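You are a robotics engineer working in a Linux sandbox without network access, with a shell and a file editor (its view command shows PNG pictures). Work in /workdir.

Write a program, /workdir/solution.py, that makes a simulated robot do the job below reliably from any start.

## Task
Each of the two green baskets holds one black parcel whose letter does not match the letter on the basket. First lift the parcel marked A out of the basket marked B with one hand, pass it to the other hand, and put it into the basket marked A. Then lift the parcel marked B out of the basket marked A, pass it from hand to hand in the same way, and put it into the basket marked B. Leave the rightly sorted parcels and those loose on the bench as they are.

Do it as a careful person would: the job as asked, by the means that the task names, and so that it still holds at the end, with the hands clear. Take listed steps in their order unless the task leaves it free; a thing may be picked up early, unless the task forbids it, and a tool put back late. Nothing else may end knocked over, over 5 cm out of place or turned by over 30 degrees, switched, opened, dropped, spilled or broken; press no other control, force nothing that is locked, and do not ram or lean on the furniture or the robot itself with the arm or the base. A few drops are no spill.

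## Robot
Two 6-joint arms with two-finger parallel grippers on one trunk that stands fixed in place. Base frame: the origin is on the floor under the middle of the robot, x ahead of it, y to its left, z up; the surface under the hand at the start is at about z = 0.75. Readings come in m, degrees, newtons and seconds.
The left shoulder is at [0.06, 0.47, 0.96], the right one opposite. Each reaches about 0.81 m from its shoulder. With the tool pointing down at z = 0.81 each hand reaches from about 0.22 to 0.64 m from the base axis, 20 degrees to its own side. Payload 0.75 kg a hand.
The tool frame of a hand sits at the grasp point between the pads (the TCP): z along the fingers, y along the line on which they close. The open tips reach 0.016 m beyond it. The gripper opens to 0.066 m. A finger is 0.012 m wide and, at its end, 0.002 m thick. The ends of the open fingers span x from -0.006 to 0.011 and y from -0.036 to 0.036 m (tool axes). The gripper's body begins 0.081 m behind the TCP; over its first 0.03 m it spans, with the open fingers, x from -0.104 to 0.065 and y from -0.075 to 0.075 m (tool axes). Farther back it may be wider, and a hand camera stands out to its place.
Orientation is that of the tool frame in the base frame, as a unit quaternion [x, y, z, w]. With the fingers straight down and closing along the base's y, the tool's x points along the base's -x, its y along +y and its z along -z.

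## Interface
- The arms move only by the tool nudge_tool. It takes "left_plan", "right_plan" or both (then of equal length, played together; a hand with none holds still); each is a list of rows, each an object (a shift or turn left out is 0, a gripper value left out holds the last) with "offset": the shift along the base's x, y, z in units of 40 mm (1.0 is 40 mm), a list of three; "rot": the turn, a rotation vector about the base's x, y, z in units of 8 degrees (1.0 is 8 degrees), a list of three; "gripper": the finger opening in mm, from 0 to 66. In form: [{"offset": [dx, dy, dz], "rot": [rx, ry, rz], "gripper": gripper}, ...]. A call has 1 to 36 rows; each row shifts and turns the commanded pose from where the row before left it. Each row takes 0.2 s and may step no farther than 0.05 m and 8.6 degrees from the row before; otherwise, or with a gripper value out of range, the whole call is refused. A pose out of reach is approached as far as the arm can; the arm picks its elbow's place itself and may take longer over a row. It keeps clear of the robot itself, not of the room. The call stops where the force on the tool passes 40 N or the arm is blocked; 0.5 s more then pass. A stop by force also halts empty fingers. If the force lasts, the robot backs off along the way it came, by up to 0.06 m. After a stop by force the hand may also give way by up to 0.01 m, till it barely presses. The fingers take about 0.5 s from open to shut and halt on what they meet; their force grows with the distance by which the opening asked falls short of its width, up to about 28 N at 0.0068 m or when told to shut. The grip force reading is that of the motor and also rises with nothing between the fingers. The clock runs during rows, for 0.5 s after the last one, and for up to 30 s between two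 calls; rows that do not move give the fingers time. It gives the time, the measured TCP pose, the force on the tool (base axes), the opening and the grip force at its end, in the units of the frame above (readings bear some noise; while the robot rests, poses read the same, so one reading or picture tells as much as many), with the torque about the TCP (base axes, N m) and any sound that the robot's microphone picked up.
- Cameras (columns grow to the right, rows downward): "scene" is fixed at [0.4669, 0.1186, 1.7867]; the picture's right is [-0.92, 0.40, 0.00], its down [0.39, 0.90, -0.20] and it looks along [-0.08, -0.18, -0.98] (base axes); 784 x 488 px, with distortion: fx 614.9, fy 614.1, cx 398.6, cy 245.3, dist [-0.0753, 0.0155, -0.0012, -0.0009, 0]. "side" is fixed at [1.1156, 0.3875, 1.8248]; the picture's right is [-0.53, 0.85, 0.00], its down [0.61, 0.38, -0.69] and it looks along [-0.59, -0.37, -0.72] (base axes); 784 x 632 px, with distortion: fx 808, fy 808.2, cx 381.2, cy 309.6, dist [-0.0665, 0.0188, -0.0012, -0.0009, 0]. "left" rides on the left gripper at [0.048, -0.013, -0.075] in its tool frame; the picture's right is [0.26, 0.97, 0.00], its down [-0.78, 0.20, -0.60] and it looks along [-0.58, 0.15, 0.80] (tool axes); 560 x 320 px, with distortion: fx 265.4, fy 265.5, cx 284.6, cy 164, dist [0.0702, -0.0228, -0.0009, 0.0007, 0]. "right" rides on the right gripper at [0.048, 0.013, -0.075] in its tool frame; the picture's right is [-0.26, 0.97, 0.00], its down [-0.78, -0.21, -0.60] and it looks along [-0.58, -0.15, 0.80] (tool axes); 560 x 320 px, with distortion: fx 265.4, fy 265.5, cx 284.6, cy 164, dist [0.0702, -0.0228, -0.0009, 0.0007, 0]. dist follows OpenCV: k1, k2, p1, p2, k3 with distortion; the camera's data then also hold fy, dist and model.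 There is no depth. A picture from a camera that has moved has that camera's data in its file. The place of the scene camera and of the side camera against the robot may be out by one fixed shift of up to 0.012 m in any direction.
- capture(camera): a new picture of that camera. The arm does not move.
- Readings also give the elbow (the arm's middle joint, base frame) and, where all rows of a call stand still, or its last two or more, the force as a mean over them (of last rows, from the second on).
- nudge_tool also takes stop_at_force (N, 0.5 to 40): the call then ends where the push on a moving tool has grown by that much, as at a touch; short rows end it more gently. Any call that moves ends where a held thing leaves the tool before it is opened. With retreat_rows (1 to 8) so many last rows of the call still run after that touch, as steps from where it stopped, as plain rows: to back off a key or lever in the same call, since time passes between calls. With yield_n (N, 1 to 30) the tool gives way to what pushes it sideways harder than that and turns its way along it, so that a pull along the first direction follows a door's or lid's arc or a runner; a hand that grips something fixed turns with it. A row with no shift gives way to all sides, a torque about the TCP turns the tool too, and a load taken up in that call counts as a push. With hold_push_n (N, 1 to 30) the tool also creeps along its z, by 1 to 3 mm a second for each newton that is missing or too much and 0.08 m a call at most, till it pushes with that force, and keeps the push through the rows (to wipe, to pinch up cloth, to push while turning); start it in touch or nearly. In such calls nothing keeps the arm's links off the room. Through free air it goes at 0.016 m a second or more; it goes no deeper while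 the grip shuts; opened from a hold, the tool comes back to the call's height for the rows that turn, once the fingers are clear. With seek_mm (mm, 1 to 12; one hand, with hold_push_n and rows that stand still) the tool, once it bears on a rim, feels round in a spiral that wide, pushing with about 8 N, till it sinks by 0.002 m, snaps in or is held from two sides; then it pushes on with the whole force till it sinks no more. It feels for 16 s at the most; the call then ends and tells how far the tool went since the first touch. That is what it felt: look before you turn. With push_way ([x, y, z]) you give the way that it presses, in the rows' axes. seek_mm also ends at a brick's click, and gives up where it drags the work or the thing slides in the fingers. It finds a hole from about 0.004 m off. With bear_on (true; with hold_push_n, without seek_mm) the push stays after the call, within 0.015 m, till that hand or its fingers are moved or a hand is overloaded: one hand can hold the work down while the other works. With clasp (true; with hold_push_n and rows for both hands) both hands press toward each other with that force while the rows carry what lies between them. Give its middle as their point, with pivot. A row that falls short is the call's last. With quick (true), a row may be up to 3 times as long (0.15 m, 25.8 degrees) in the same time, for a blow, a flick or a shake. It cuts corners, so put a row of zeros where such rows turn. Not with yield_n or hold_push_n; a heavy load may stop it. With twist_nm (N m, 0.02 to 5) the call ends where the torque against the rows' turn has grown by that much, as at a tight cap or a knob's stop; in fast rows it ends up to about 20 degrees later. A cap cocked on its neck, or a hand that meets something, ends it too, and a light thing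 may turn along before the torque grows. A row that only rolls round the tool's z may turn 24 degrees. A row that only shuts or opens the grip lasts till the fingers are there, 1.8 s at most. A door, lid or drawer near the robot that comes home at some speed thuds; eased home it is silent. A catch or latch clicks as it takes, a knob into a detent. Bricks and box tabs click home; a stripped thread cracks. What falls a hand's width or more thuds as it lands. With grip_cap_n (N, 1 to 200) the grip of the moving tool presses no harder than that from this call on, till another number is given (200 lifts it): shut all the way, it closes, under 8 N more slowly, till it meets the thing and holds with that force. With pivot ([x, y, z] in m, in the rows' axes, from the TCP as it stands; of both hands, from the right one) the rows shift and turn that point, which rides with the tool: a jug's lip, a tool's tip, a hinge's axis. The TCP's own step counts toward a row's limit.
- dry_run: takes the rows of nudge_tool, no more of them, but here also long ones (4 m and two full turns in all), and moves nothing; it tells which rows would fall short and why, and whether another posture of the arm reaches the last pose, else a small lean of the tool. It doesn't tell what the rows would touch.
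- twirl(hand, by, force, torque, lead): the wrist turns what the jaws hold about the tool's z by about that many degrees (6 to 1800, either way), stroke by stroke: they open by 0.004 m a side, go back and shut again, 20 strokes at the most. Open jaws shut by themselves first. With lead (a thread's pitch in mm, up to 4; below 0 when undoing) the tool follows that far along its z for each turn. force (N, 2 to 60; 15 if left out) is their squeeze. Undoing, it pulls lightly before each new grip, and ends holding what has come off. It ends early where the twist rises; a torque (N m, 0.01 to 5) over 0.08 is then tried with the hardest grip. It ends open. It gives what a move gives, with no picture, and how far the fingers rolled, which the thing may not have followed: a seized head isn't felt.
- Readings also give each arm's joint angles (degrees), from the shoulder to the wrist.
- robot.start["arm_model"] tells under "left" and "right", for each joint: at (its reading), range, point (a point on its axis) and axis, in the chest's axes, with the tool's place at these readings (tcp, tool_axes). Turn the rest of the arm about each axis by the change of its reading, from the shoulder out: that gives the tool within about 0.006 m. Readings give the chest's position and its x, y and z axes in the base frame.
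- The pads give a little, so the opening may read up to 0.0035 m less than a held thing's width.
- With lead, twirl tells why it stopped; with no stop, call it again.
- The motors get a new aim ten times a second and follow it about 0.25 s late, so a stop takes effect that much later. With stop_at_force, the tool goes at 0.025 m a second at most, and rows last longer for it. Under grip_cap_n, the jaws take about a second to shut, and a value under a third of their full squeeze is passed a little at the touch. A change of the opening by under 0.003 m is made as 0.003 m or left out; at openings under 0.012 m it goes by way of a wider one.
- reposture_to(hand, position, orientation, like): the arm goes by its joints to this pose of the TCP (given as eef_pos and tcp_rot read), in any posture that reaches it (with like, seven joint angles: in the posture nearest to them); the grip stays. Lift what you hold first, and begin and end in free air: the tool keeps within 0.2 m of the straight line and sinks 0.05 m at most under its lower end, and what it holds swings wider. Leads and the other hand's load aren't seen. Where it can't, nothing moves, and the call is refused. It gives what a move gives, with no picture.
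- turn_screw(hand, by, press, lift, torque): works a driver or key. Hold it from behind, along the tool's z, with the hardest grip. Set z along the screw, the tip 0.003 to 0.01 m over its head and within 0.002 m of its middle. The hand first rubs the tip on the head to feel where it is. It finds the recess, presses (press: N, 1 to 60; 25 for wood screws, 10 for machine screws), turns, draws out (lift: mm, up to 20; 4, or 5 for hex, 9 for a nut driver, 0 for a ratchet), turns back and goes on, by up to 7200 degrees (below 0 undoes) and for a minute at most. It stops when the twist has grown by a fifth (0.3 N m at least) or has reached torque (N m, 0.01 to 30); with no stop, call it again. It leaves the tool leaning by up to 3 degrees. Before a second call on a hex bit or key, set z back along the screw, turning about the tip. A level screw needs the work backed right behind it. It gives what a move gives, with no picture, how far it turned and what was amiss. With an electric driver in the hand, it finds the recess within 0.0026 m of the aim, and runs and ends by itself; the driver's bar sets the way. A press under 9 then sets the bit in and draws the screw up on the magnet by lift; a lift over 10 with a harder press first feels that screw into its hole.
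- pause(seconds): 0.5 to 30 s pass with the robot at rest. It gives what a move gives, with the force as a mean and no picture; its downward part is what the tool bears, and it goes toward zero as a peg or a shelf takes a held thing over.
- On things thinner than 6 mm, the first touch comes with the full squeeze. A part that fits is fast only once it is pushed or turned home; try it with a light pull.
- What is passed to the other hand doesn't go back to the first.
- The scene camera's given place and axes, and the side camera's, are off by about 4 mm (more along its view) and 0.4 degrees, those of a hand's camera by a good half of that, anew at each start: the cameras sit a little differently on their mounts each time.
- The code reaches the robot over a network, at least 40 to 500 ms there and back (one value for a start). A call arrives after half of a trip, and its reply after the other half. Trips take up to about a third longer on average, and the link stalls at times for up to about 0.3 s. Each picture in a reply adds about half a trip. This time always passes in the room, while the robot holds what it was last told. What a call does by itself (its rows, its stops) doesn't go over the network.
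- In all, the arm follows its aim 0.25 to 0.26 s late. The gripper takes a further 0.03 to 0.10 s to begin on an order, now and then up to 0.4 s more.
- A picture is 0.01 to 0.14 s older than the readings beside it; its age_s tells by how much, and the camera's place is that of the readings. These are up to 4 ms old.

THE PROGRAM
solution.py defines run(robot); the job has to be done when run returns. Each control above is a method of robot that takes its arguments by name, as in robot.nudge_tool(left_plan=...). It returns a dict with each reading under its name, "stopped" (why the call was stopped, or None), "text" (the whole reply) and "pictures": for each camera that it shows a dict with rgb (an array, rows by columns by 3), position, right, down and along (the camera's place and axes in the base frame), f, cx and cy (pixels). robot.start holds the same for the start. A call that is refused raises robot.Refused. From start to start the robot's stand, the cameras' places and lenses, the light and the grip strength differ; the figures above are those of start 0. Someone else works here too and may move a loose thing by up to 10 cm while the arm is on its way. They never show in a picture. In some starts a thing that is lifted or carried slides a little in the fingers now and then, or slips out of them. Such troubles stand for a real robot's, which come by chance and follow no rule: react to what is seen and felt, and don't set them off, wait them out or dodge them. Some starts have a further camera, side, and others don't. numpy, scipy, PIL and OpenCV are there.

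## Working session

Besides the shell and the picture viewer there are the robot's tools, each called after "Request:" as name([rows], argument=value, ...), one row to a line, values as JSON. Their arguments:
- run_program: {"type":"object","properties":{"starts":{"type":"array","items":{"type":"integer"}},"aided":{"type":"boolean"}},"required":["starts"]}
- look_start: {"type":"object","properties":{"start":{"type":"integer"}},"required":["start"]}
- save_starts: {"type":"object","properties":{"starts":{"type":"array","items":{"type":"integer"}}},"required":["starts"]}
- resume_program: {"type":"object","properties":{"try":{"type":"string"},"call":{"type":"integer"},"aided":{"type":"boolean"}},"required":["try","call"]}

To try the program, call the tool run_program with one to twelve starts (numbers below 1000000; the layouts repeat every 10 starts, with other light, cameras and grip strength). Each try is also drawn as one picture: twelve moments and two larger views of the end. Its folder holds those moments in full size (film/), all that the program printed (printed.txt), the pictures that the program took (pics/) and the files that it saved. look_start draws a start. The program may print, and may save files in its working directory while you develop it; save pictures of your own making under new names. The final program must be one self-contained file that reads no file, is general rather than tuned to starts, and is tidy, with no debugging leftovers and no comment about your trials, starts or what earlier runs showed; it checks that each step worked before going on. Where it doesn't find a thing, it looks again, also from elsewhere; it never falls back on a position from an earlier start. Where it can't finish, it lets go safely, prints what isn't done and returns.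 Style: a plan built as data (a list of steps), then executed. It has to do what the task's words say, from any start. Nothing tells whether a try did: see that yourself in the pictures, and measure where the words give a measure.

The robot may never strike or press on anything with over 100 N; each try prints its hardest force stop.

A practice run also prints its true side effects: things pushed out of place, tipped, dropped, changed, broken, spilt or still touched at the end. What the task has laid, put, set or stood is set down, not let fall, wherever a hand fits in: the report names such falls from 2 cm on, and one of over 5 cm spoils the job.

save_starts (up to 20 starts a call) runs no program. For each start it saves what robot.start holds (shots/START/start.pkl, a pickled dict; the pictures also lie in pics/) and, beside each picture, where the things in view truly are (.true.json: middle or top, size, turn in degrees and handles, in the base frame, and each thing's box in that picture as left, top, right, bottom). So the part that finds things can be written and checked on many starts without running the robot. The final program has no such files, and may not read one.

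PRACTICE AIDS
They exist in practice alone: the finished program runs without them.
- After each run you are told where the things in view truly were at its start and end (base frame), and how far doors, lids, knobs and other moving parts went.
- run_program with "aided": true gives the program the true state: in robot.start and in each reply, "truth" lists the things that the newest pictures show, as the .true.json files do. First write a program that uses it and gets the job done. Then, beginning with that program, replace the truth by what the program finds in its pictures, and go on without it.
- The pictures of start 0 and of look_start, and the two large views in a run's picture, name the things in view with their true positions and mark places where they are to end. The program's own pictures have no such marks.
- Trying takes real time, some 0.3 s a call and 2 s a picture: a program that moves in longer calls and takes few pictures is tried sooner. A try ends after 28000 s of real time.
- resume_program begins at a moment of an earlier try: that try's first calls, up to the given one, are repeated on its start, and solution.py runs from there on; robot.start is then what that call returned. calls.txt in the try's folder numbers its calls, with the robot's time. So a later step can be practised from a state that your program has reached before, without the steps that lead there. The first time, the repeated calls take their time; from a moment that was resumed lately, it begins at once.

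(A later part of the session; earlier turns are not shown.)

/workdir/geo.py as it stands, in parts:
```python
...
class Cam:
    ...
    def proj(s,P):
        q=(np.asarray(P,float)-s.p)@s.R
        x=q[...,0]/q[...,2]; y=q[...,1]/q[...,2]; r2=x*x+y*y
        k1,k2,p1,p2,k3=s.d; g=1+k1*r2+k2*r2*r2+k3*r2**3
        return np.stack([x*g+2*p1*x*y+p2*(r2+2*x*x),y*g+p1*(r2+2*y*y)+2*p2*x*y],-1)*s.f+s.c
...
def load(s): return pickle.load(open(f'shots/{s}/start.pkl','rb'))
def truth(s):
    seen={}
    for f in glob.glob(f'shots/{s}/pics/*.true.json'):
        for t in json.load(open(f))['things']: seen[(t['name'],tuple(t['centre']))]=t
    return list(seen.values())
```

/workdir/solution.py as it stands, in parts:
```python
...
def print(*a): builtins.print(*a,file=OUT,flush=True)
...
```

View /workdir/view/a.png

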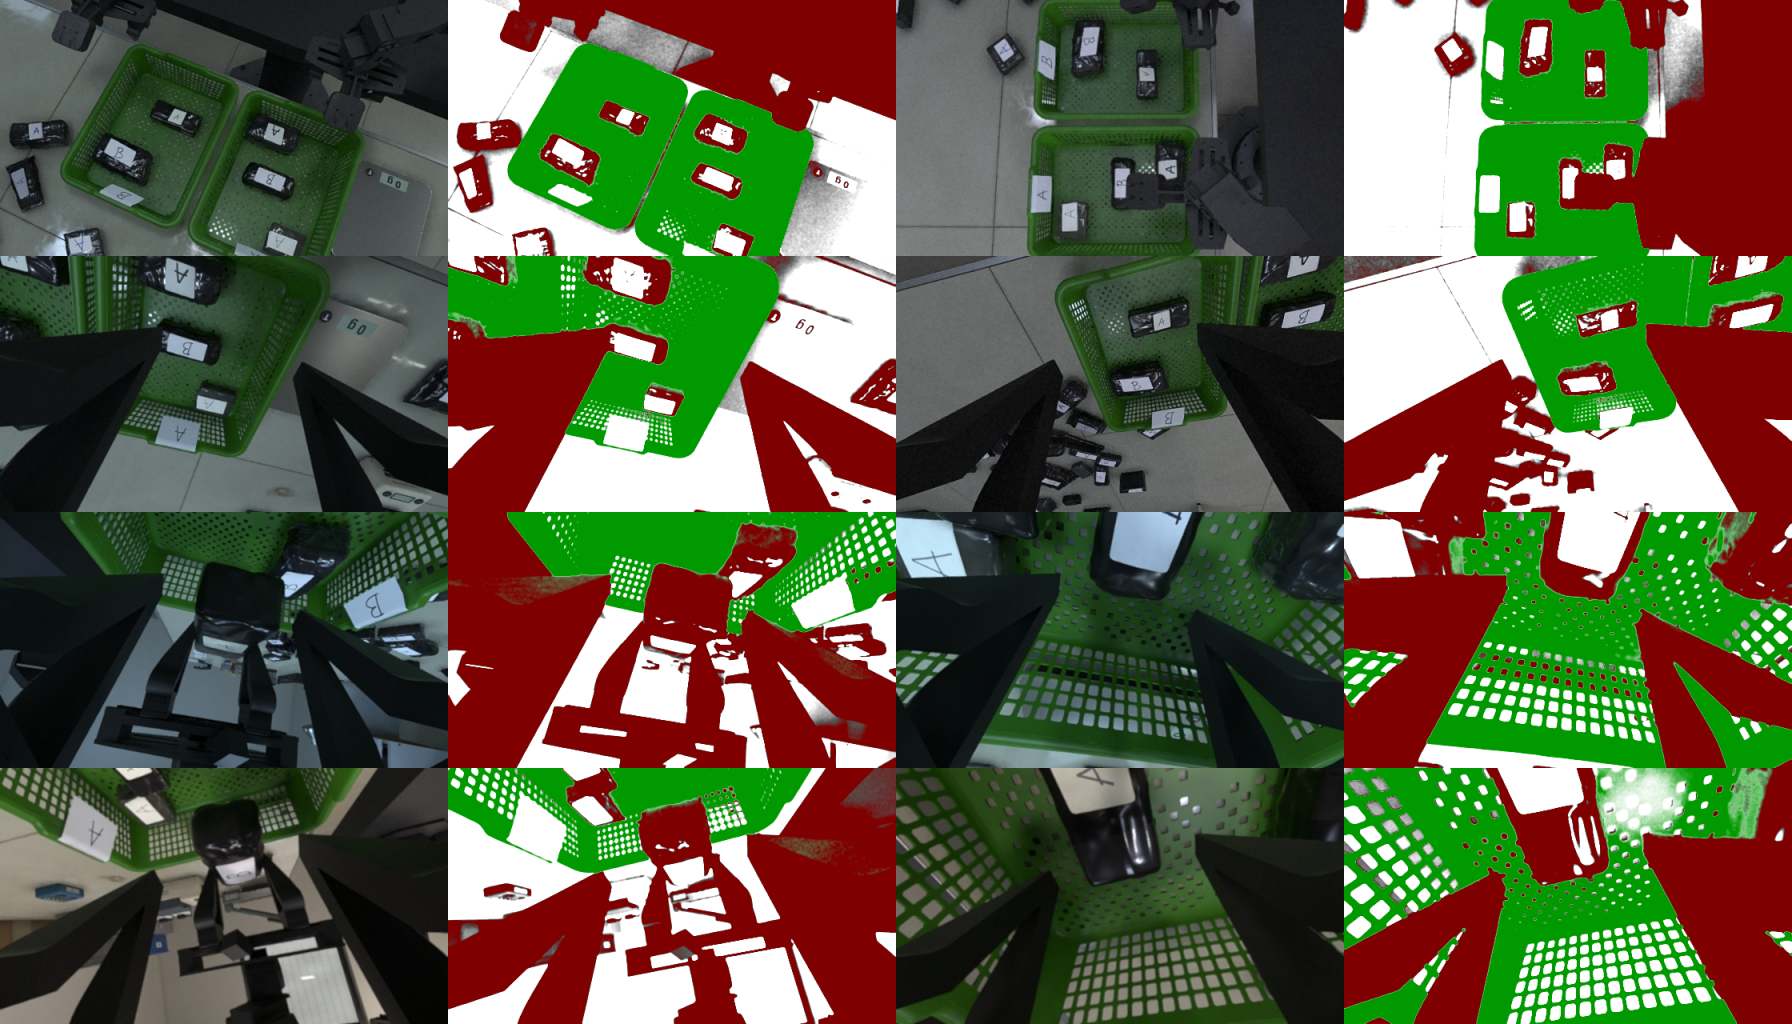

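```bash
cd /workdir && ls && cat geo.py && cat motion_dev.py && cat seg_dev.py && cat m2.py && nproc && free -g
```

```text
dump.py
dump2.py
geo.py
kin.py
m2.py
mont.py
motion_dev.py
ov.py
pics
runs
seg_dev.py
shots
solution.py
start0
view
import numpy as np, cv2, pickle, json, glob
from scipy.spatial.transform import Rotation as Rot
class Cam:
    def __init__(s,p):
        s.rgb=p['rgb']; s.p=np.array(p['position'],float)
        M=np.array([p['right'],p['down'],p['along']],float).T
        u,_,vt=np.linalg.svd(M); s.R=u@vt
        s.f=np.array([p['f'],p.get('fy',p['f'])]); s.c=np.array([p['cx'],p['cy']]); s.d=np.array(p.get('dist',[0]*5),float)
    def proj(s,P):
        q=(np.asarray(P,float)-s.p)@s.R
        x=q[...,0]/q[...,2]; y=q[...,1]/q[...,2]; r2=x*x+y*y
        k1,k2,p1,p2,k3=s.d; g=1+k1*r2+k2*r2*r2+k3*r2**3
        return np.stack([x*g+2*p1*x*y+p2*(r2+2*x*x),y*g+p1*(r2+2*y*y)+2*p2*x*y],-1)*s.f+s.c
    def ray(s,uv):
        K=np.array([[s.f[0],0,s.c[0]],[0,s.f[1],s.c[1]],[0,0,1]])
        n=cv2.undistortPoints(np.asarray(uv,float).reshape(-1,1,2),K,s.d).reshape(-1,2)
        return np.c_[n,np.ones(len(n))]@s.R.T
    def at(s,uv,z):
        d=s.ray(uv); return s.p+d*((z-s.p[2])/d[:,2])[:,None]
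    def ortho(s,x0,x1,y0,y1,z,res):
        X,Y=np.meshgrid(np.arange(x0,x1,res),np.arange(y1,y0,-res))
        uv=s.proj(np.stack([X,Y,np.full_like(X,z)],-1)).astype(np.float32)
        return cv2.remap(s.rgb,uv[...,0],uv[...,1],cv2.INTER_CUBIC)
def load(s): return pickle.load(open(f'shots/{s}/start.pkl','rb'))
def truth(s):
    seen={}
    for f in glob.glob(f'shots/{s}/pics/*.true.json'):
        for t in json.load(open(f))['things']: seen[(t['name'],tuple(t['centre']))]=t
    return list(seen.values())
import numpy as np, pickle, cv2
from scipy.spatial.transform import Rotation
HANDS=('left','right')
def turn(v): return Rotation.from_rotvec(v).as_matrix()
def turn_of(R): return Rotation.from_matrix(R).as_rotvec()
FRICTION=np.radians([0.19,1.15,0.42,0.18,0.26,0.26])
class Arm:
    def __init__(s,start,h):
        s.name=h
        m=start['arm_model'][h]; C=np.array(start['chest axes'],float).T; o=np.array(start['chest position'],float)
        s.idx=[i for i,r in enumerate(m['range']) if r[1]>r[0]]
        s.q0=np.radians(np.array(m['at'])[s.idx]); s.pt=np.array(m['point'])[s.idx]@C.T+o
        ax=np.array(m['axis'])[s.idx]@C.T; s.ax=ax/np.linalg.norm(ax,axis=1)[:,None]
        s.p0=C@m['tcp']+o; s.R0=Rotation.from_matrix(C@np.array(m['tool_axes']).T).as_matrix()
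        s.slack=np.zeros(6); s.read(start)
    def fk(s,q):
        R=np.eye(3); t=np.zeros(3); A=[];P=[]
        for a,p,Q in zip(s.ax,s.pt,turn(s.ax*(q-s.q0)[:,None])):
            A.append(R@a); P.append(R@p+t); t=t+R@(p-Q@p); R=R@Q
        p=R@s.p0+t; A=np.array(A); P=np.array(P)
        return p,R@s.R0,np.vstack([np.cross(A,p-P).T,A.T])
    def ik(s,p,R,q):
        q=q.copy()
        for _ in range(30):
            pp,RR,J=s.fk(q); e=np.r_[p-pp,turn_of(R@RR.T)]
            if np.abs(e).max()<1e-5: break
            q+=np.linalg.solve(J.T@J+1e-5*np.eye(6),J.T@e)
        return q
    def read(s,r):
        h=s.name
        s.p=np.array(r[h+'_eef_pos']); s.R=Rotation.from_quat(r[h+'_tcp_rot']).as_matrix()
        s.q=s.ik(s.p,s.R,np.radians(np.array(r[h+'_joint angles'])[s.idx])); s.opening=r[h+'_opening']; s.force=np.array(r[h+'_force'])
    def rows(s,path):
        q=s.q; slack=s.slack.copy(); p0,R0,_=s.fk(q+slack); out=[]; anchor=q.copy()
        for p,R in path:
            q=s.ik(p,R,q); d=q-anchor; m=np.abs(d)>np.radians(0.12)
            slack[m]=np.sign(d[m])*FRICTION[m]; anchor[m]=q[m]
            p1,R1,_=s.fk(q+slack)
            out.append(dict(offset=list((p1-p0)/0.04),rot=list(np.degrees(turn_of(R1@R0.T))/8))); p0,R0=p1,R1
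        s.aim=q+slack; s.aim_slack=slack
        return out
    def after(s,r,moved):
        q=s.q; s.read(r)
        aim=s.aim if moved else q+s.slack
        s.slack=np.clip(aim-s.q,-FRICTION,FRICTION)
        if moved:
            m=(s.q-q)*np.sign(s.aim_slack)>np.radians(0.4)
            s.slack[m]=s.aim_slack[m]
class Bot:
    def __init__(s,robot):
        s.robot=robot; s.r=robot.start; s.arms={h:Arm(s.r,h) for h in HANDS}; s.log=[('start',s.r)]
    def move(s,goals,step=0.02,tag='',**kw):
        n=2
        for h,(p,R) in goals.items():
            a=s.arms[h]; n=max(n,int(np.ceil(np.linalg.norm(p-a.p)/step)),int(np.ceil(np.degrees(np.linalg.norm(turn_of(R@a.R.T)))/6)))
        plans={}
        for h,(p,R) in goals.items():
            a=s.arms[h]; v=turn_of(R@a.R.T)
            plans[h+'_plan']=a.rows([(a.p+(p-a.p)*t,turn(v*t)@a.R) for t in np.arange(1,n+1)/n])
        r=s.call(plans,tag,goals,**kw)
        for h,(p,R) in goals.items():
            a=s.arms[h]; print('  ',tag,h,'err',np.round((a.p-p)*1000,1),np.round(np.degrees(turn_of(a.R@R.T)),1),'F',a.force,'open',a.opening,r['stopped'] or '',[k for k in r if 'reach' in k or 'sound' in k])
        return r
    def call(s,plans,tag,moved=(),**kw):
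        r=s.r=s.robot.nudge_tool(**plans,**kw); s.log.append((tag,r))
        for h,a in s.arms.items(): a.after(r,h in moved)
        return r
    def grip(s,h,mm,**kw):
        r=s.call({h+'_plan':[dict(gripper=mm)]*2},'grip',**kw); print('   grip',h,mm,r[h+'_opening'],r[h+'_grip_force'],r['stopped'] or '')
    def snap(s,tag,*cams):
        for c in cams:
            q=s.robot.capture(camera=c); s.log.append((tag+':'+c,{**s.r,**q}))
def tool(h,tilt,yaw=0,flip=False):
    s=1 if h=='right' else -1
    x=np.array([0,s*(-1 if flip else 1),0.]); z=np.array([0,0,-1.])
    return turn([0,0,np.radians(yaw)])@turn([np.radians(s*tilt),0,0])@np.c_[x,np.cross(z,x),z]
import numpy as np, cv2
def ramp(x,lo,hi): return np.clip((x-lo)/(hi-lo),0,1)
def colour_maps(rgb):
    im=cv2.GaussianBlur(rgb.astype(np.float32),(0,0),0.7)
    r,g,b=im.transpose(2,0,1)
    vivid=(g>1.25*r+4)&(g>1.25*b+4)
    pale=~vivid&(im.min(2)>0.65*im.max(2))&(g>np.percentile(g,50))
    gain=np.median(im[pale],0) if pale.sum()>200 else np.ones(3)
    im=im*(gain.mean()/gain).astype(np.float32)
    r,g,b=im.transpose(2,0,1)
    excess=g-(r+b)/2
    level=np.median(g[vivid]); e0=np.median(excess[vivid])
    green=ramp(excess/e0,0.15,0.45)*ramp(excess/(g+1),0.05,0.15)
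    light=ramp(im.mean(2)/level,0.85,1.25)
    dark=1-np.maximum(green,light)
    return green,dark,im.mean(2)/level
import cv2, numpy as np, sys
def mont(files,out,cols=2,sc=1.0):
    ims=[]
    for f in files:
        im=cv2.imread(f) if isinstance(f,str) else f
        if sc!=1: im=cv2.resize(im,None,fx=sc,fy=sc,interpolation=cv2.INTER_AREA if sc<1 else cv2.INTER_CUBIC)
        im=im.copy()
        if isinstance(f,str): cv2.putText(im,f.split('/')[-1],(5,15),0,0.5,(0,255,255),1)
        ims.append(im)
    h=max(i.shape[0] for i in ims); w=max(i.shape[1] for i in ims)
    rows=(len(ims)+cols-1)//cols
    M=np.zeros((rows*h,cols*w,3),np.uint8)
    for k,i in enumerate(ims):
        M[k//cols*h:k//cols*h+i.shape[0],k%cols*w:k%cols*w+i.shape[1]]=i
    cv2.imwrite(out,M)
if __name__=='__main__':
    mont(sys.argv[4:],sys.argv[1],int(sys.argv[2]),float(sys.argv[3]))
2
               total        used        free      shared  buff/cache   available
Mem:               3           0           3           0           0           3
Swap:              0           0           0
```

```bash
cd /workdir && cat shots/0/pics/000_scene.true.json | head -150; ls shots/0/pics; ls runs; cat solution.py | head -80
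```

```text
{"time_s": 0.0, "things": [{"name": "11 by 5 by 3 cm boxed parcel", "centre": [0.42, -0.13, 0.77], "size": [0.109, 0.047, 0.033], "yaw": -90.0, "tilt": 0, "foot_top_z": [0.754, 0.787], "box": [336, 192, 387, 262]}, {"name": "basket", "centre": [0.48, 0.13, 0.799], "size": [0.269, 0.342, 0.099], "yaw": -90.0, "tilt": 0, "foot_top_z": [0.75, 0.849], "box": [259, 267, 525, 500]}, {"name": "11 by 5 by 4 cm bundled parcel", "centre": [0.47, 0.11, 0.775], "size": [0.109, 0.05, 0.042], "yaw": -90.0, "tilt": 0, "foot_top_z": [0.754, 0.796], "box": [365, 337, 417, 407]}, {"name": "basket", "centre": [0.48, -0.151, 0.8], "size": [0.269, 0.342, 0.1], "yaw": -90.0, "tilt": 0, "foot_top_z": [0.75, 0.85], "box": [196, 114, 446, 336]}, {"name": "11 by 7 by 5 cm bundled parcel", "centre": [0.371, 0.081, 0.778], "size": [0.113, 0.066, 0.048], "yaw": -91.0, "tilt": 0, "foot_top_z": [0.754, 0.802], "box": [411, 295, 466, 350]}, {"name": "parcel scale tare button", "centre": [0.364, 0.305, 0.769], "handles": [[0.364, 0.305, 0.771]], "moves": "slides", "axis": [0.0, 0.0, -1.0], "now": -0.0, "shut_open": [0.0, 0.002], "box": [497, 452, 508, 463]}, {"name": "13 by 7 by 5 cm bundled parcel", "centre": [0.55, -0.192, 0.778], "size": [0.131, 0.071, 0.048], "yaw": -92.0, "tilt": 0, "foot_top_z": [0.754, 0.802], "box": [245, 181, 307, 267]}, {"name": "8 by 6 by 3 cm boxed parcel", "centre": [0.575, 0.185, 0.767], "size": [0.076, 0.061, 0.027], "yaw": -90.0, "tilt": 0, "foot_top_z": [0.754, 0.781], "box": [325, 413, 377, 470]}, {"name": "parcel scale", "centre": [0.45, 0.36, 0.759], "size": [0.17, 0.22, 0.018], "yaw": -90.0, "tilt": 0, "foot_top_z": [0.75, 0.768], "box": [386, 437, 539, 501]}, {"name": "13 by 6 by 4 cm bundled parcel", "centre": [0.576, -0.391, 0.772], "size": [0.127, 0.056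, 0.044], "yaw": -62.0, "tilt": 0, "foot_top_z": [0.75, 0.794], "box": [186, 96, 257, 163]}]}000_left.json
000_left.png
000_left.true.json
000_right.json
000_right.png
000_right.true.json
000_scene.json
000_scene.png
000_scene.true.json
000_side.json
000_side.png
000_side.true.json
003_start7
004_start5
004_start6
004_start7
005_start5
006_start0
006_start1
006_start2
006_start3
007_start0
007_start1
007_start3
008_start16
import numpy as np, pickle, cv2
from scipy.spatial.transform import Rotation
HANDS=('left','right')
def turn(v): return Rotation.from_rotvec(v).as_matrix()
def turn_of(R): return Rotation.from_matrix(R).as_rotvec()
FRICTION=np.radians([0.19,1.15,0.42,0.18,0.26,0.26])
class Arm:
    def __init__(s,start,h):
        s.name=h
        m=start['arm_model'][h]; C=np.array(start['chest axes'],float).T; o=np.array(start['chest position'],float)
        s.idx=[i for i,r in enumerate(m['range']) if r[1]>r[0]]
        s.q0=np.radians(np.array(m['at'])[s.idx]); s.pt=np.array(m['point'])[s.idx]@C.T+o
        ax=np.array(m['axis'])[s.idx]@C.T; s.ax=ax/np.linalg.norm(ax,axis=1)[:,None]
        s.p0=C@m['tcp']+o; s.R0=Rotation.from_matrix(C@np.array(m['tool_axes']).T).as_matrix()
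        s.slack=np.zeros(6); s.read(start)
    def fk(s,q):
        R=np.eye(3); t=np.zeros(3); A=[];P=[]
        for a,p,Q in zip(s.ax,s.pt,turn(s.ax*(q-s.q0)[:,None])):
            A.append(R@a); P.append(R@p+t); t=t+R@(p-Q@p); R=R@Q
        p=R@s.p0+t; A=np.array(A); P=np.array(P)
        return p,R@s.R0,np.vstack([np.cross(A,p-P).T,A.T])
    def ik(s,p,R,q):
        q=q.copy()
        for _ in range(30):
            pp,RR,J=s.fk(q); e=np.r_[p-pp,turn_of(R@RR.T)]
            if np.abs(e).max()<1e-5: break
            q+=np.linalg.solve(J.T@J+1e-5*np.eye(6),J.T@e)
        return q
    def read(s,r):
        h=s.name
        s.p=np.array(r[h+'_eef_pos']); s.R=Rotation.from_quat(r[h+'_tcp_rot']).as_matrix()
        s.q=s.ik(s.p,s.R,np.radians(np.array(r[h+'_joint angles'])[s.idx])); s.opening=r[h+'_opening']; s.force=np.array(r[h+'_force'])
    def rows(s,path):
        q=s.q; slack=s.slack.copy(); p0,R0,_=s.fk(q+slack); out=[]; anchor=q.copy()
        for p,R in path:
            q=s.ik(p,R,q); d=q-anchor; m=np.abs(d)>np.radians(0.12)
            slack[m]=np.sign(d[m])*FRICTION[m]; anchor[m]=q[m]
            p1,R1,_=s.fk(q+slack)
            out.append(dict(offset=list((p1-p0)/0.04),rot=list(np.degrees(turn_of(R1@R0.T))/8))); p0,R0=p1,R1
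        s.aim=q+slack; s.aim_slack=slack
        return out
    def after(s,r,moved):
        q=s.q; s.read(r)
        aim=s.aim if moved else q+s.slack
        s.slack=np.clip(aim-s.q,-FRICTION,FRICTION)
        if moved:
            m=(s.q-q)*np.sign(s.aim_slack)>np.radians(0.4)
            s.slack[m]=s.aim_slack[m]
class Bot:
    def __init__(s,robot):
        s.robot=robot; s.r=robot.start; s.arms={h:Arm(s.r,h) for h in HANDS}; s.log=[('start',s.r)]
    def move(s,goals,step=0.02,tag='',**kw):
        n=2
        for h,(p,R) in goals.items():
            a=s.arms[h]; n=max(n,int(np.ceil(np.linalg.norm(p-a.p)/step)),int(np.ceil(np.degrees(np.linalg.norm(turn_of(R@a.R.T)))/6)))
        plans={}
        for h,(p,R) in goals.items():
            a=s.arms[h]; v=turn_of(R@a.R.T)
            plans[h+'_plan']=a.rows([(a.p+(p-a.p)*t,turn(v*t)@a.R) for t in np.arange(1,n+1)/n])
        r=s.call(plans,tag,goals,**kw)
        for h,(p,R) in goals.items():
            a=s.arms[h]; print('  ',tag,h,'err',np.round((a.p-p)*1000,1),np.round(np.degrees(turn_of(a.R@R.T)),1),'F',a.force,'open',a.opening,r['stopped'] or '',[k for k in r if 'reach' in k or 'sound' in k])
        return r
    def call(s,plans,tag,moved=(),**kw):
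        r=s.r=s.robot.nudge_tool(**plans,**kw); s.log.append((tag,r))
        for h,a in s.arms.items(): a.after(r,h in moved)
        return r
    def grip(s,h,mm,**kw):
        r=s.call({h+'_plan':[dict(gripper=mm)]*2},'grip',**kw); print('   grip',h,mm,r[h+'_opening'],r[h+'_grip_force'],r['stopped'] or '')
    def snap(s,tag,*cams):
        for c in cams:
            q=s.robot.capture(camera=c); s.log.append((tag+':'+c,{**s.r,**q}))
def tool(h,tilt,yaw=0,flip=False):
    s=1 if h=='right' else -1
    x=np.array([0,s*(-1 if flip else 1),0.]); z=np.array([0,0,-1.])
    return turn([0,0,np.radians(yaw)])@turn([np.radians(s*tilt),0,0])@np.c_[x,np.cross(z,x),z]
import builtins
OUT=open('out.txt','w')
def print(*a): builtins.print(*a,file=OUT,flush=True)
def run(robot):
```

View /workdir/start0/pics/000_scene.png

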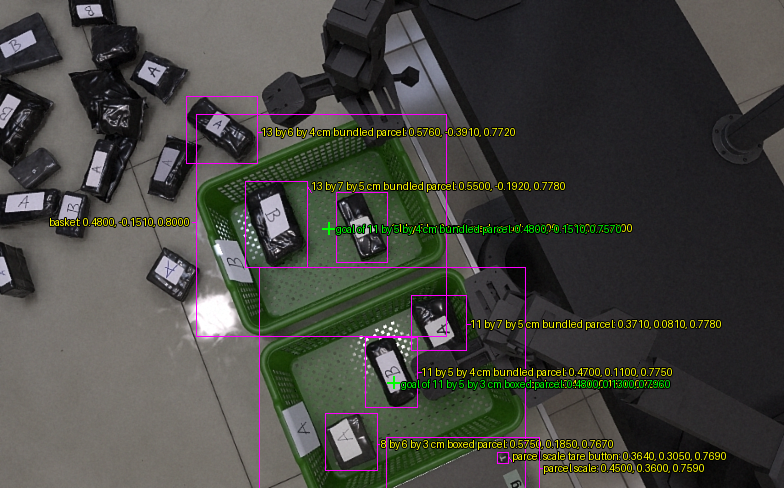

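```bash
cd /workdir && cat > lslog.py <<'E'
import pickle,sys,numpy as np
L=pickle.load(open(sys.argv[1],'rb'))
for i,e in enumerate(L):
    if isinstance(e,dict): tag,r=e.get('tag'),e['r']
    else: tag,r=e
    if r.get('pictures'): print(i,tag,list(r['pictures']),{k:np.round(v['position'],3).tolist() for k,v in r['pictures'].items()} if len(r['pictures'])==1 else '')
E
python lslog.py runs/006_start0/log.pkl; python lslog.py runs/004_start5/log.pkl | head -40; ls runs/006_start0 runs/006_start0/pics | head -60
```

```text
0 start ['scene', 'right', 'left', 'side'] 
5 above:scene ['scene'] {'scene': [0.467, 0.119, 1.787]}
7 pre:right ['right'] {'right': [0.428, -0.118, 0.898]}
10 at:right ['right'] {'right': [0.431, -0.115, 0.848]}
12 gripped:right ['right'] {'right': [0.431, -0.115, 0.848]}
14 drop:scene ['scene'] {'scene': [0.467, 0.119, 1.787]}
20 above:scene ['scene'] {'scene': [0.467, 0.119, 1.787]}
22 pre:left ['left'] {'left': [0.481, 0.098, 0.904]}
25 at:left ['left'] {'left': [0.48, 0.095, 0.852]}
27 gripped:left ['left'] {'left': [0.48, 0.095, 0.852]}
30 hand:left ['left'] {'left': [0.424, 0.074, 0.999]}
32 rpre:right ['right'] {'right': [0.404, -0.102, 1.007]}
33 rpre:scene ['scene'] {'scene': [0.467, 0.119, 1.787]}
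35 rpre2:right ['right'] {'right': [0.402, -0.069, 0.974]}
37 rat:right ['right'] {'right': [0.401, -0.033, 0.938]}
38 rat:side ['side'] {'side': [1.116, 0.388, 1.825]}
39 rat:scene ['scene'] {'scene': [0.467, 0.119, 1.787]}
42 passed:right ['right'] {'right': [0.4, -0.03, 0.938]}
44 away:right ['right'] {'right': [0.4, -0.03, 0.938]}
47 over:right ['right'] {'right': [0.421, -0.224, 1.005]}
53 drop:scene ['scene'] {'scene': [0.467, 0.119, 1.787]}
0 start ['scene', 'right', 'left', 'side'] 
1 a ['left', 'right', 'scene'] 
2 a ['left', 'right'] 
3 a ['left', 'right'] 
4 a ['left', 'right'] 
5 a ['left', 'right'] 
6 r ['left', 'right'] 
7 r ['left', 'right'] 
8 r ['left', 'right'] 
9 r ['left', 'right'] 
10 r ['left', 'right'] 
11 r ['left', 'right'] 
36 a ['left', 'right'] 
37 f ['left', 'right'] 
38 f ['left', 'right', 'side', 'scene'] 
runs/006_start0:
calls.txt
film
film.png
log.pkl
out.txt
pics
printed.txt
solution.py

runs/006_start0/pics:
000_left.json
000_left.png
000_right.json
000_right.png
000_scene.json
000_scene.png
000_side.json
000_side.png
006_scene.json
006_scene.png
008_right.json
008_right.png
011_right.json
011_right.png
014_right.json
014_right.png
016_scene.json
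016_scene.png
023_scene.json
023_scene.png
025_left.json
025_left.png
028_left.json
028_left.png
031_left.json
031_left.png
034_left.json
034_left.png
037_right.json
037_right.png
038_scene.json
038_scene.png
040_right.json
040_right.png
042_right.json
042_right.png
043_side.json
043_side.png
044_scene.json
044_scene.png
047_right.json
047_right.png
049_right.json
049_right.png
053_right.json
053_right.png
060_scene.json
060_scene.png
```

```bash
cd /workdir && P=runs/006_start0/pics; python m2.py view/a.png 3 1 $P/008_right.png $P/011_right.png $P/025_left.png $P/034_left.png $P/037_right.png $P/040_right.png $P/042_right.png $P/049_right.png $P/053_right.png; ls runs/004_start5/pics | grep png | head -40
```

```text
000_left.png
000_right.png
000_scene.png
000_side.png
002_left.png
003_right.png
004_scene.png
006_left.png
007_right.png
009_left.png
010_right.png
012_left.png
013_right.png
016_left.png
017_right.png
019_left.png
020_right.png
022_left.png
023_right.png
025_left.png
026_right.png
029_left.png
030_right.png
032_left.png
033_right.png
035_left.png
036_right.png
068_left.png
069_right.png
071_left.png
072_right.png
075_left.png
076_right.png
077_side.png
078_scene.png
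```

View /workdir/view/a.png

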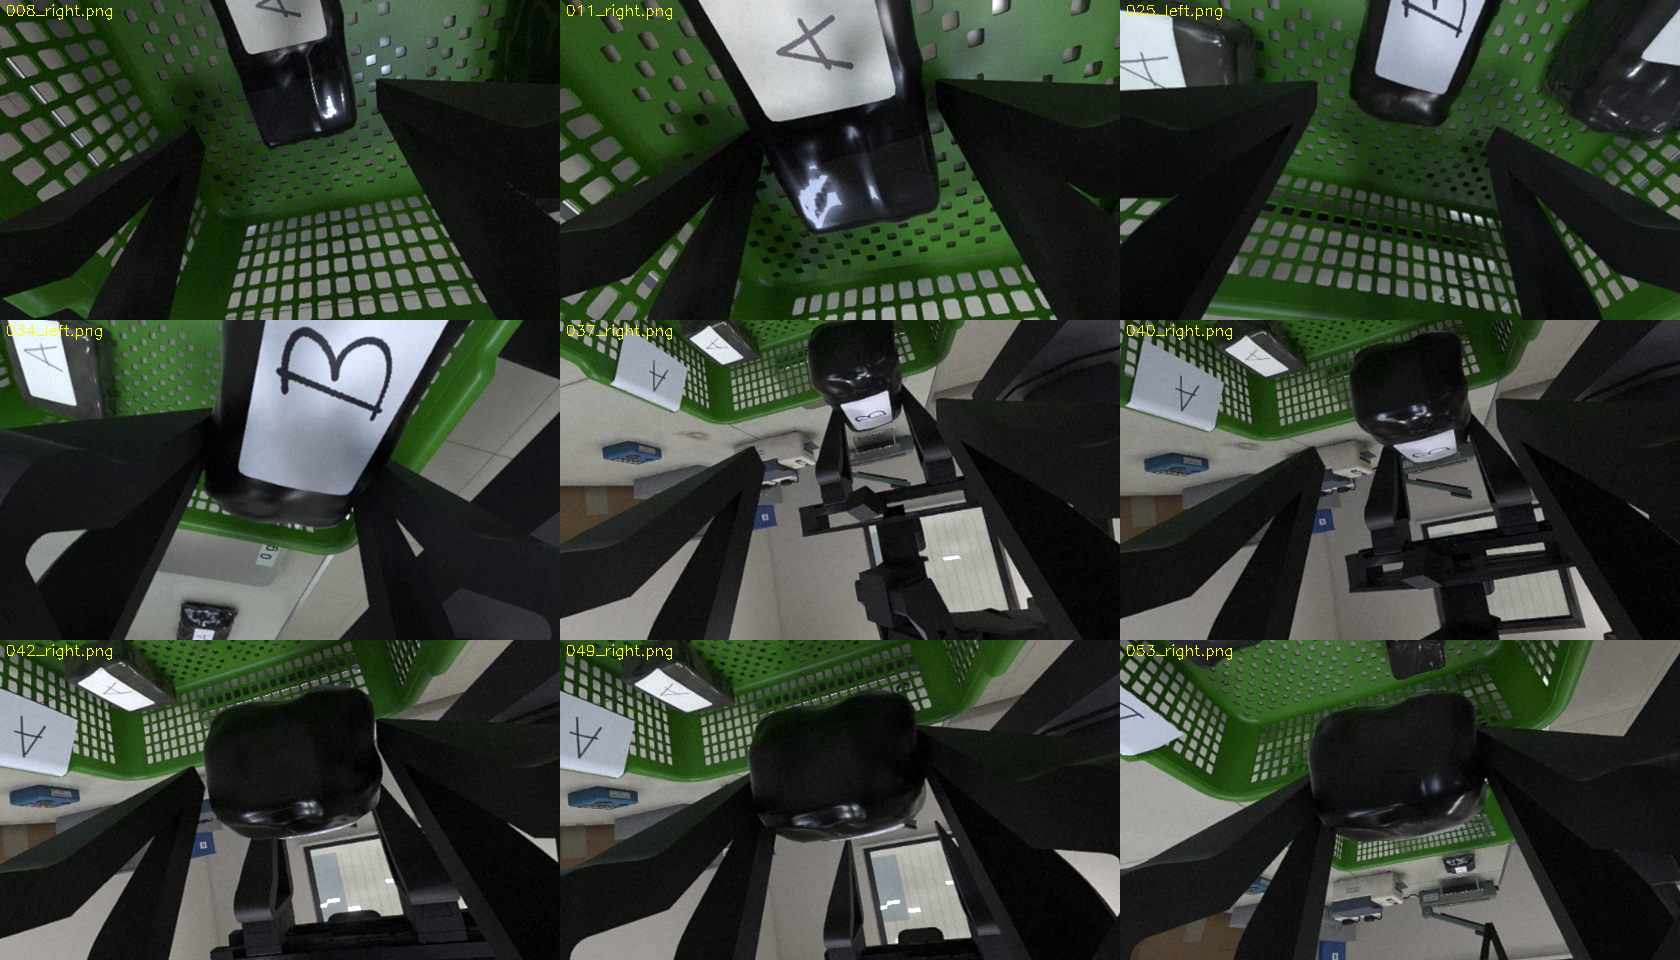

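```bash
cd /workdir && cat > chk.py <<'E'
from geo import *
import os
S=sorted(int(s) for s in os.listdir('shots'))
st=load(0)
for h in ('left','right'):
    m=st['arm_model'][h]; print(h,m['range'],m['point'],m['axis'],m['tcp'])
print([k for k in st if k not in('pictures','text')]); print(st['pictures']['scene'].keys())
for s in S:
    st=load(s); c=Cam(st['pictures']['scene']); T=truth(s); H,W=c.rgb.shape[:2]
    B=[t for t in T if t['name']=='basket']
    m=[]
    for t in T:
        if 'parcel' in t['name'] and 'size' in t and any(abs(t['centre'][0]-b['centre'][0])<.15 and abs(t['centre'][1]-b['centre'][1])<.12 for b in B):
            uv=c.proj(t['centre']); m.append(int(min(uv[0],W-uv[0],uv[1],H-uv[1])))
    print(s,np.round(c.p,2),int(c.f[0]),(W,H),'margin',sorted(m)[:2],len(m),'hands',np.round(st['left_eef_pos'],2),np.round(st['right_eef_pos'],2))
E
python chk.py
```

```text
left [[-175.0, 175.0], [-104.0, 70.0], [0.0, 0.0], [2.0, 178.0], [-175.0, 175.0], [-105.0, 126.0], [-175.0, 175.0]] [[0.06, 0.47, -0.0481], [0.06, 0.47, 0.0], [0.06, 0.47, 0.0], [0.1464, 0.3607, 0.2723], [0.2704, 0.2039, 0.2738], [0.3325, 0.1254, 0.2745], [0.3313, 0.1266, 0.1698]] [[0.0, 0.0, -1.0], [0.7844, 0.6203, 0.0], [0.0, 0.0, 0.0], [0.7844, 0.6203, 0.0], [-0.6203, 0.7844, -0.0073], [0.7844, 0.6203, -0.0017], [0.0108, -0.0109, 0.9999]] [0.3304, 0.1276, 0.0748]
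right [[-175.0, 175.0], [-104.0, 70.0], [0.0, 0.0], [2.0, 178.0], [-175.0, 175.0], [-105.0, 126.0], [-175.0, 175.0]] [[0.06, -0.47, -0.048], [0.06, -0.47, 0.0], [0.06, -0.47, 0.0], [0.1423, -0.3978, 0.2856], [0.2926, -0.2661, 0.2789], [0.3678, -0.2002, 0.2755], [0.367, -0.2012, 0.1708]] [[0.0, 0.0, 1.0], [-0.6592, 0.752, 0.0], [0.0, 0.0, 0.0], [-0.6592, 0.752, 0.0], [0.7516, 0.6588, -0.0336], [-0.6592, 0.7519, -0.0025], [-0.0077, -0.0101, -0.9999]] [0.3663, -0.2022, 0.0758]
['stopped', 'time_s', 'left_eef_pos', 'left_tcp_rot', 'left_force', 'left_wrist_torque', 'left_opening', 'left_grip_force', 'left_joint angles', 'left_elbow', 'right_eef_pos', 'right_tcp_rot', 'right_force', 'right_wrist_torque', 'right_opening', 'right_grip_force', 'right_joint angles', 'right_elbow', 'chest position', 'chest axes', 'arm_model']
dict_keys(['position', 'right', 'down', 'along', 'f', 'cx', 'cy', 'fy', 'dist', 'model', 'age_s', 'rgb'])
0 [0.47 0.12 1.79] 614 (784, 488) margin [54, 123] 5 hands [0.33 0.13 1.03] [ 0.37 -0.2   1.04]
1 [ 0.71 -0.12  1.74] 525 (784, 488) margin [126, 147] 5 hands [0.35 0.08 1.03] [ 0.36 -0.21  1.04]
2 [0.33 0.15 1.78] 607 (784, 488) margin [102, 154] 5 hands [0.26 0.12 1.08] [ 0.31 -0.17  1.09]
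3 [0.37 0.17 1.78] 589 (784, 488) margin [114, 158] 5 hands [0.32 0.15 1.04] [ 0.32 -0.14  1.03]
4 [0.71 0.04 1.74] 571 (784, 488) margin [51, 128] 5 hands [0.34 0.1  1.03] [ 0.4  -0.28  1.06]
5 [ 0.65 -0.03  1.75] 558 (784, 488) margin [98, 126] 5 hands [0.32 0.15 1.04] [ 0.31 -0.16  1.11]
6 [0.62 0.04 1.77] 562 (784, 488) margin [62, 136] 5 hands [0.34 0.11 1.04] [ 0.33 -0.13  1.03]
7 [0.45 0.15 1.77] 614 (784, 488) margin [87, 147] 5 hands [0.28 0.09 1.06] [ 0.3  -0.19  1.14]
8 [ 0.42 -0.04  1.8 ] 549 (784, 488) margin [154, 164] 5 hands [0.27 0.1  1.1 ] [ 0.26 -0.12  1.1 ]
9 [ 0.57 -0.23  1.75] 457 (784, 488) margin [130, 191] 5 hands [0.34 0.11 1.04] [ 0.31 -0.18  1.1 ]
10 [ 0.62 -0.01  1.77] 561 (784, 488) margin [95, 134] 5 hands [0.27 0.1  1.08] [ 0.33 -0.13  1.04]
11 [0.58 0.01 1.78] 607 (784, 488) margin [35, 117] 5 hands [0.27 0.1  1.09] [ 0.31 -0.16  1.09]
12 [0.62 0.18 1.73] 607 (784, 488) margin [7, 93] 5 hands [0.27 0.1  1.1 ] [ 0.33 -0.14  1.06]
13 [0.29 0.13 1.78] 555 (784, 488) margin [142, 165] 5 hands [0.27 0.1  1.07] [ 0.31 -0.18  1.11]
14 [0.53 0.15 1.76] 614 (784, 488) margin [32, 109] 5 hands [0.33 0.12 1.04] [ 0.32 -0.16  1.07]
15 [0.4  0.06 1.79] 614 (784, 488) margin [51, 122] 5 hands [0.32 0.15 1.03] [ 0.31 -0.17  1.06]
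16 [ 0.51 -0.03  1.79] 548 (784, 488) margin [137, 173] 5 hands [0.33 0.14 1.04] [ 0.31 -0.17  1.11]
17 [ 0.34 -0.01  1.79] 525 (784, 488) margin [154, 155] 5 hands [0.27 0.1  1.09] [ 0.36 -0.22  1.04]
18 [ 0.29 -0.05  1.79] 566 (784, 488) margin [154, 174] 5 hands [0.32 0.16 1.07] [ 0.31 -0.18  1.09]
19 [0.7  0.06 2.11] 614 (784, 488) margin [106, 163] 5 hands [0.33 0.13 1.04] [ 0.33 -0.12  1.03]
1020 [0.53 0.2  1.76] 614 (784, 488) margin [24, 101] 5 hands [0.32 0.15 1.04] [ 0.31 -0.17  1.07]
2131 [0.52 0.13 2.13] 614 (784, 488) margin [107, 160] 5 hands [0.35 0.08 1.03] [ 0.26 -0.12  1.07]
3242 [ 0.25 -0.21  1.77] 614 (784, 488) margin [145, 147] 5 hands [0.32 0.16 1.06] [ 0.27 -0.1   1.09]
4353 [0.46 0.04 1.8 ] 500 (784, 488) margin [176, 211] 4 hands [0.26 0.12 1.1 ] [ 0.33 -0.12  1.03]
5464 [ 0.68 -0.01  1.75] 563 (784, 488) margin [67, 140] 5 hands [0.34 0.09 1.03] [ 0.36 -0.22  1.04]
6575 [0.53 0.11 1.77] 614 (784, 488) margin [15, 99] 5 hands [0.34 0.11 1.03] [ 0.33 -0.13  1.03]
7686 [0.51 0.08 1.79] 614 (784, 488) margin [19, 99] 5 hands [0.32 0.14 1.04] [ 0.33 -0.13  1.06]
8797 [0.52 0.04 1.78] 614 (784, 488) margin [26, 107] 5 hands [0.29 0.05 1.09] [ 0.31 -0.16  1.04]
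9808 [0.63 0.   1.75] 555 (784, 488) margin [88, 135] 5 hands [0.33 0.12 1.04] [ 0.33 -0.13  1.04]
10919 [ 0.51 -0.26  1.75] 459 (784, 488) margin [130, 188] 5 hands [0.32 0.16 1.07] [ 0.27 -0.11  1.09]
123450 [0.36 0.05 1.8 ] 572 (784, 488) margin [136, 179] 4 hands [0.26 0.12 1.1 ] [ 0.27 -0.1   1.1 ]
234561 [ 0.57 -0.27  1.76] 445 (784, 488) margin [129, 189] 5 hands [0.34 0.11 1.04] [ 0.3  -0.18  1.12]
345672 [0.37 0.19 2.13] 614 (784, 488) margin [142, 177] 5 hands [0.34 0.1  1.03] [ 0.33 -0.12  1.03]
456783 [ 0.33 -0.    1.79] 555 (784, 488) margin [181, 194] 4 hands [0.27 0.1  1.09] [ 0.26 -0.12  1.08]
567894 [ 0.38 -0.16  1.79] 614 (784, 488) margin [136, 141] 5 hands [0.33 0.13 1.04] [ 0.29 -0.2   1.13]
678905 [0.53 0.06 1.78] 591 (784, 488) margin [34, 114] 5 hands [0.27 0.11 1.08] [ 0.32 -0.16  1.08]
789016 [ 0.38 -0.07  1.8 ] 597 (784, 488) margin [87, 158] 5 hands [0.34 0.1  1.03] [ 0.37 -0.2   1.04]
890127 [ 0.62 -0.09  1.77] 550 (784, 488) margin [130, 146] 5 hands [0.35 0.07 1.03] [ 0.34 -0.25  1.1 ]
901238 [ 0.52 -0.02  1.78] 565 (784, 488) margin [86, 145] 5 hands [0.33 0.13 1.03] [ 0.32 -0.16  1.08]
999999 [0.31 0.31 2.1 ] 614 (784, 488) margin [167, 187] 4 hands [0.26 0.12 1.1 ] [ 0.26 -0.13  1.07]
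```

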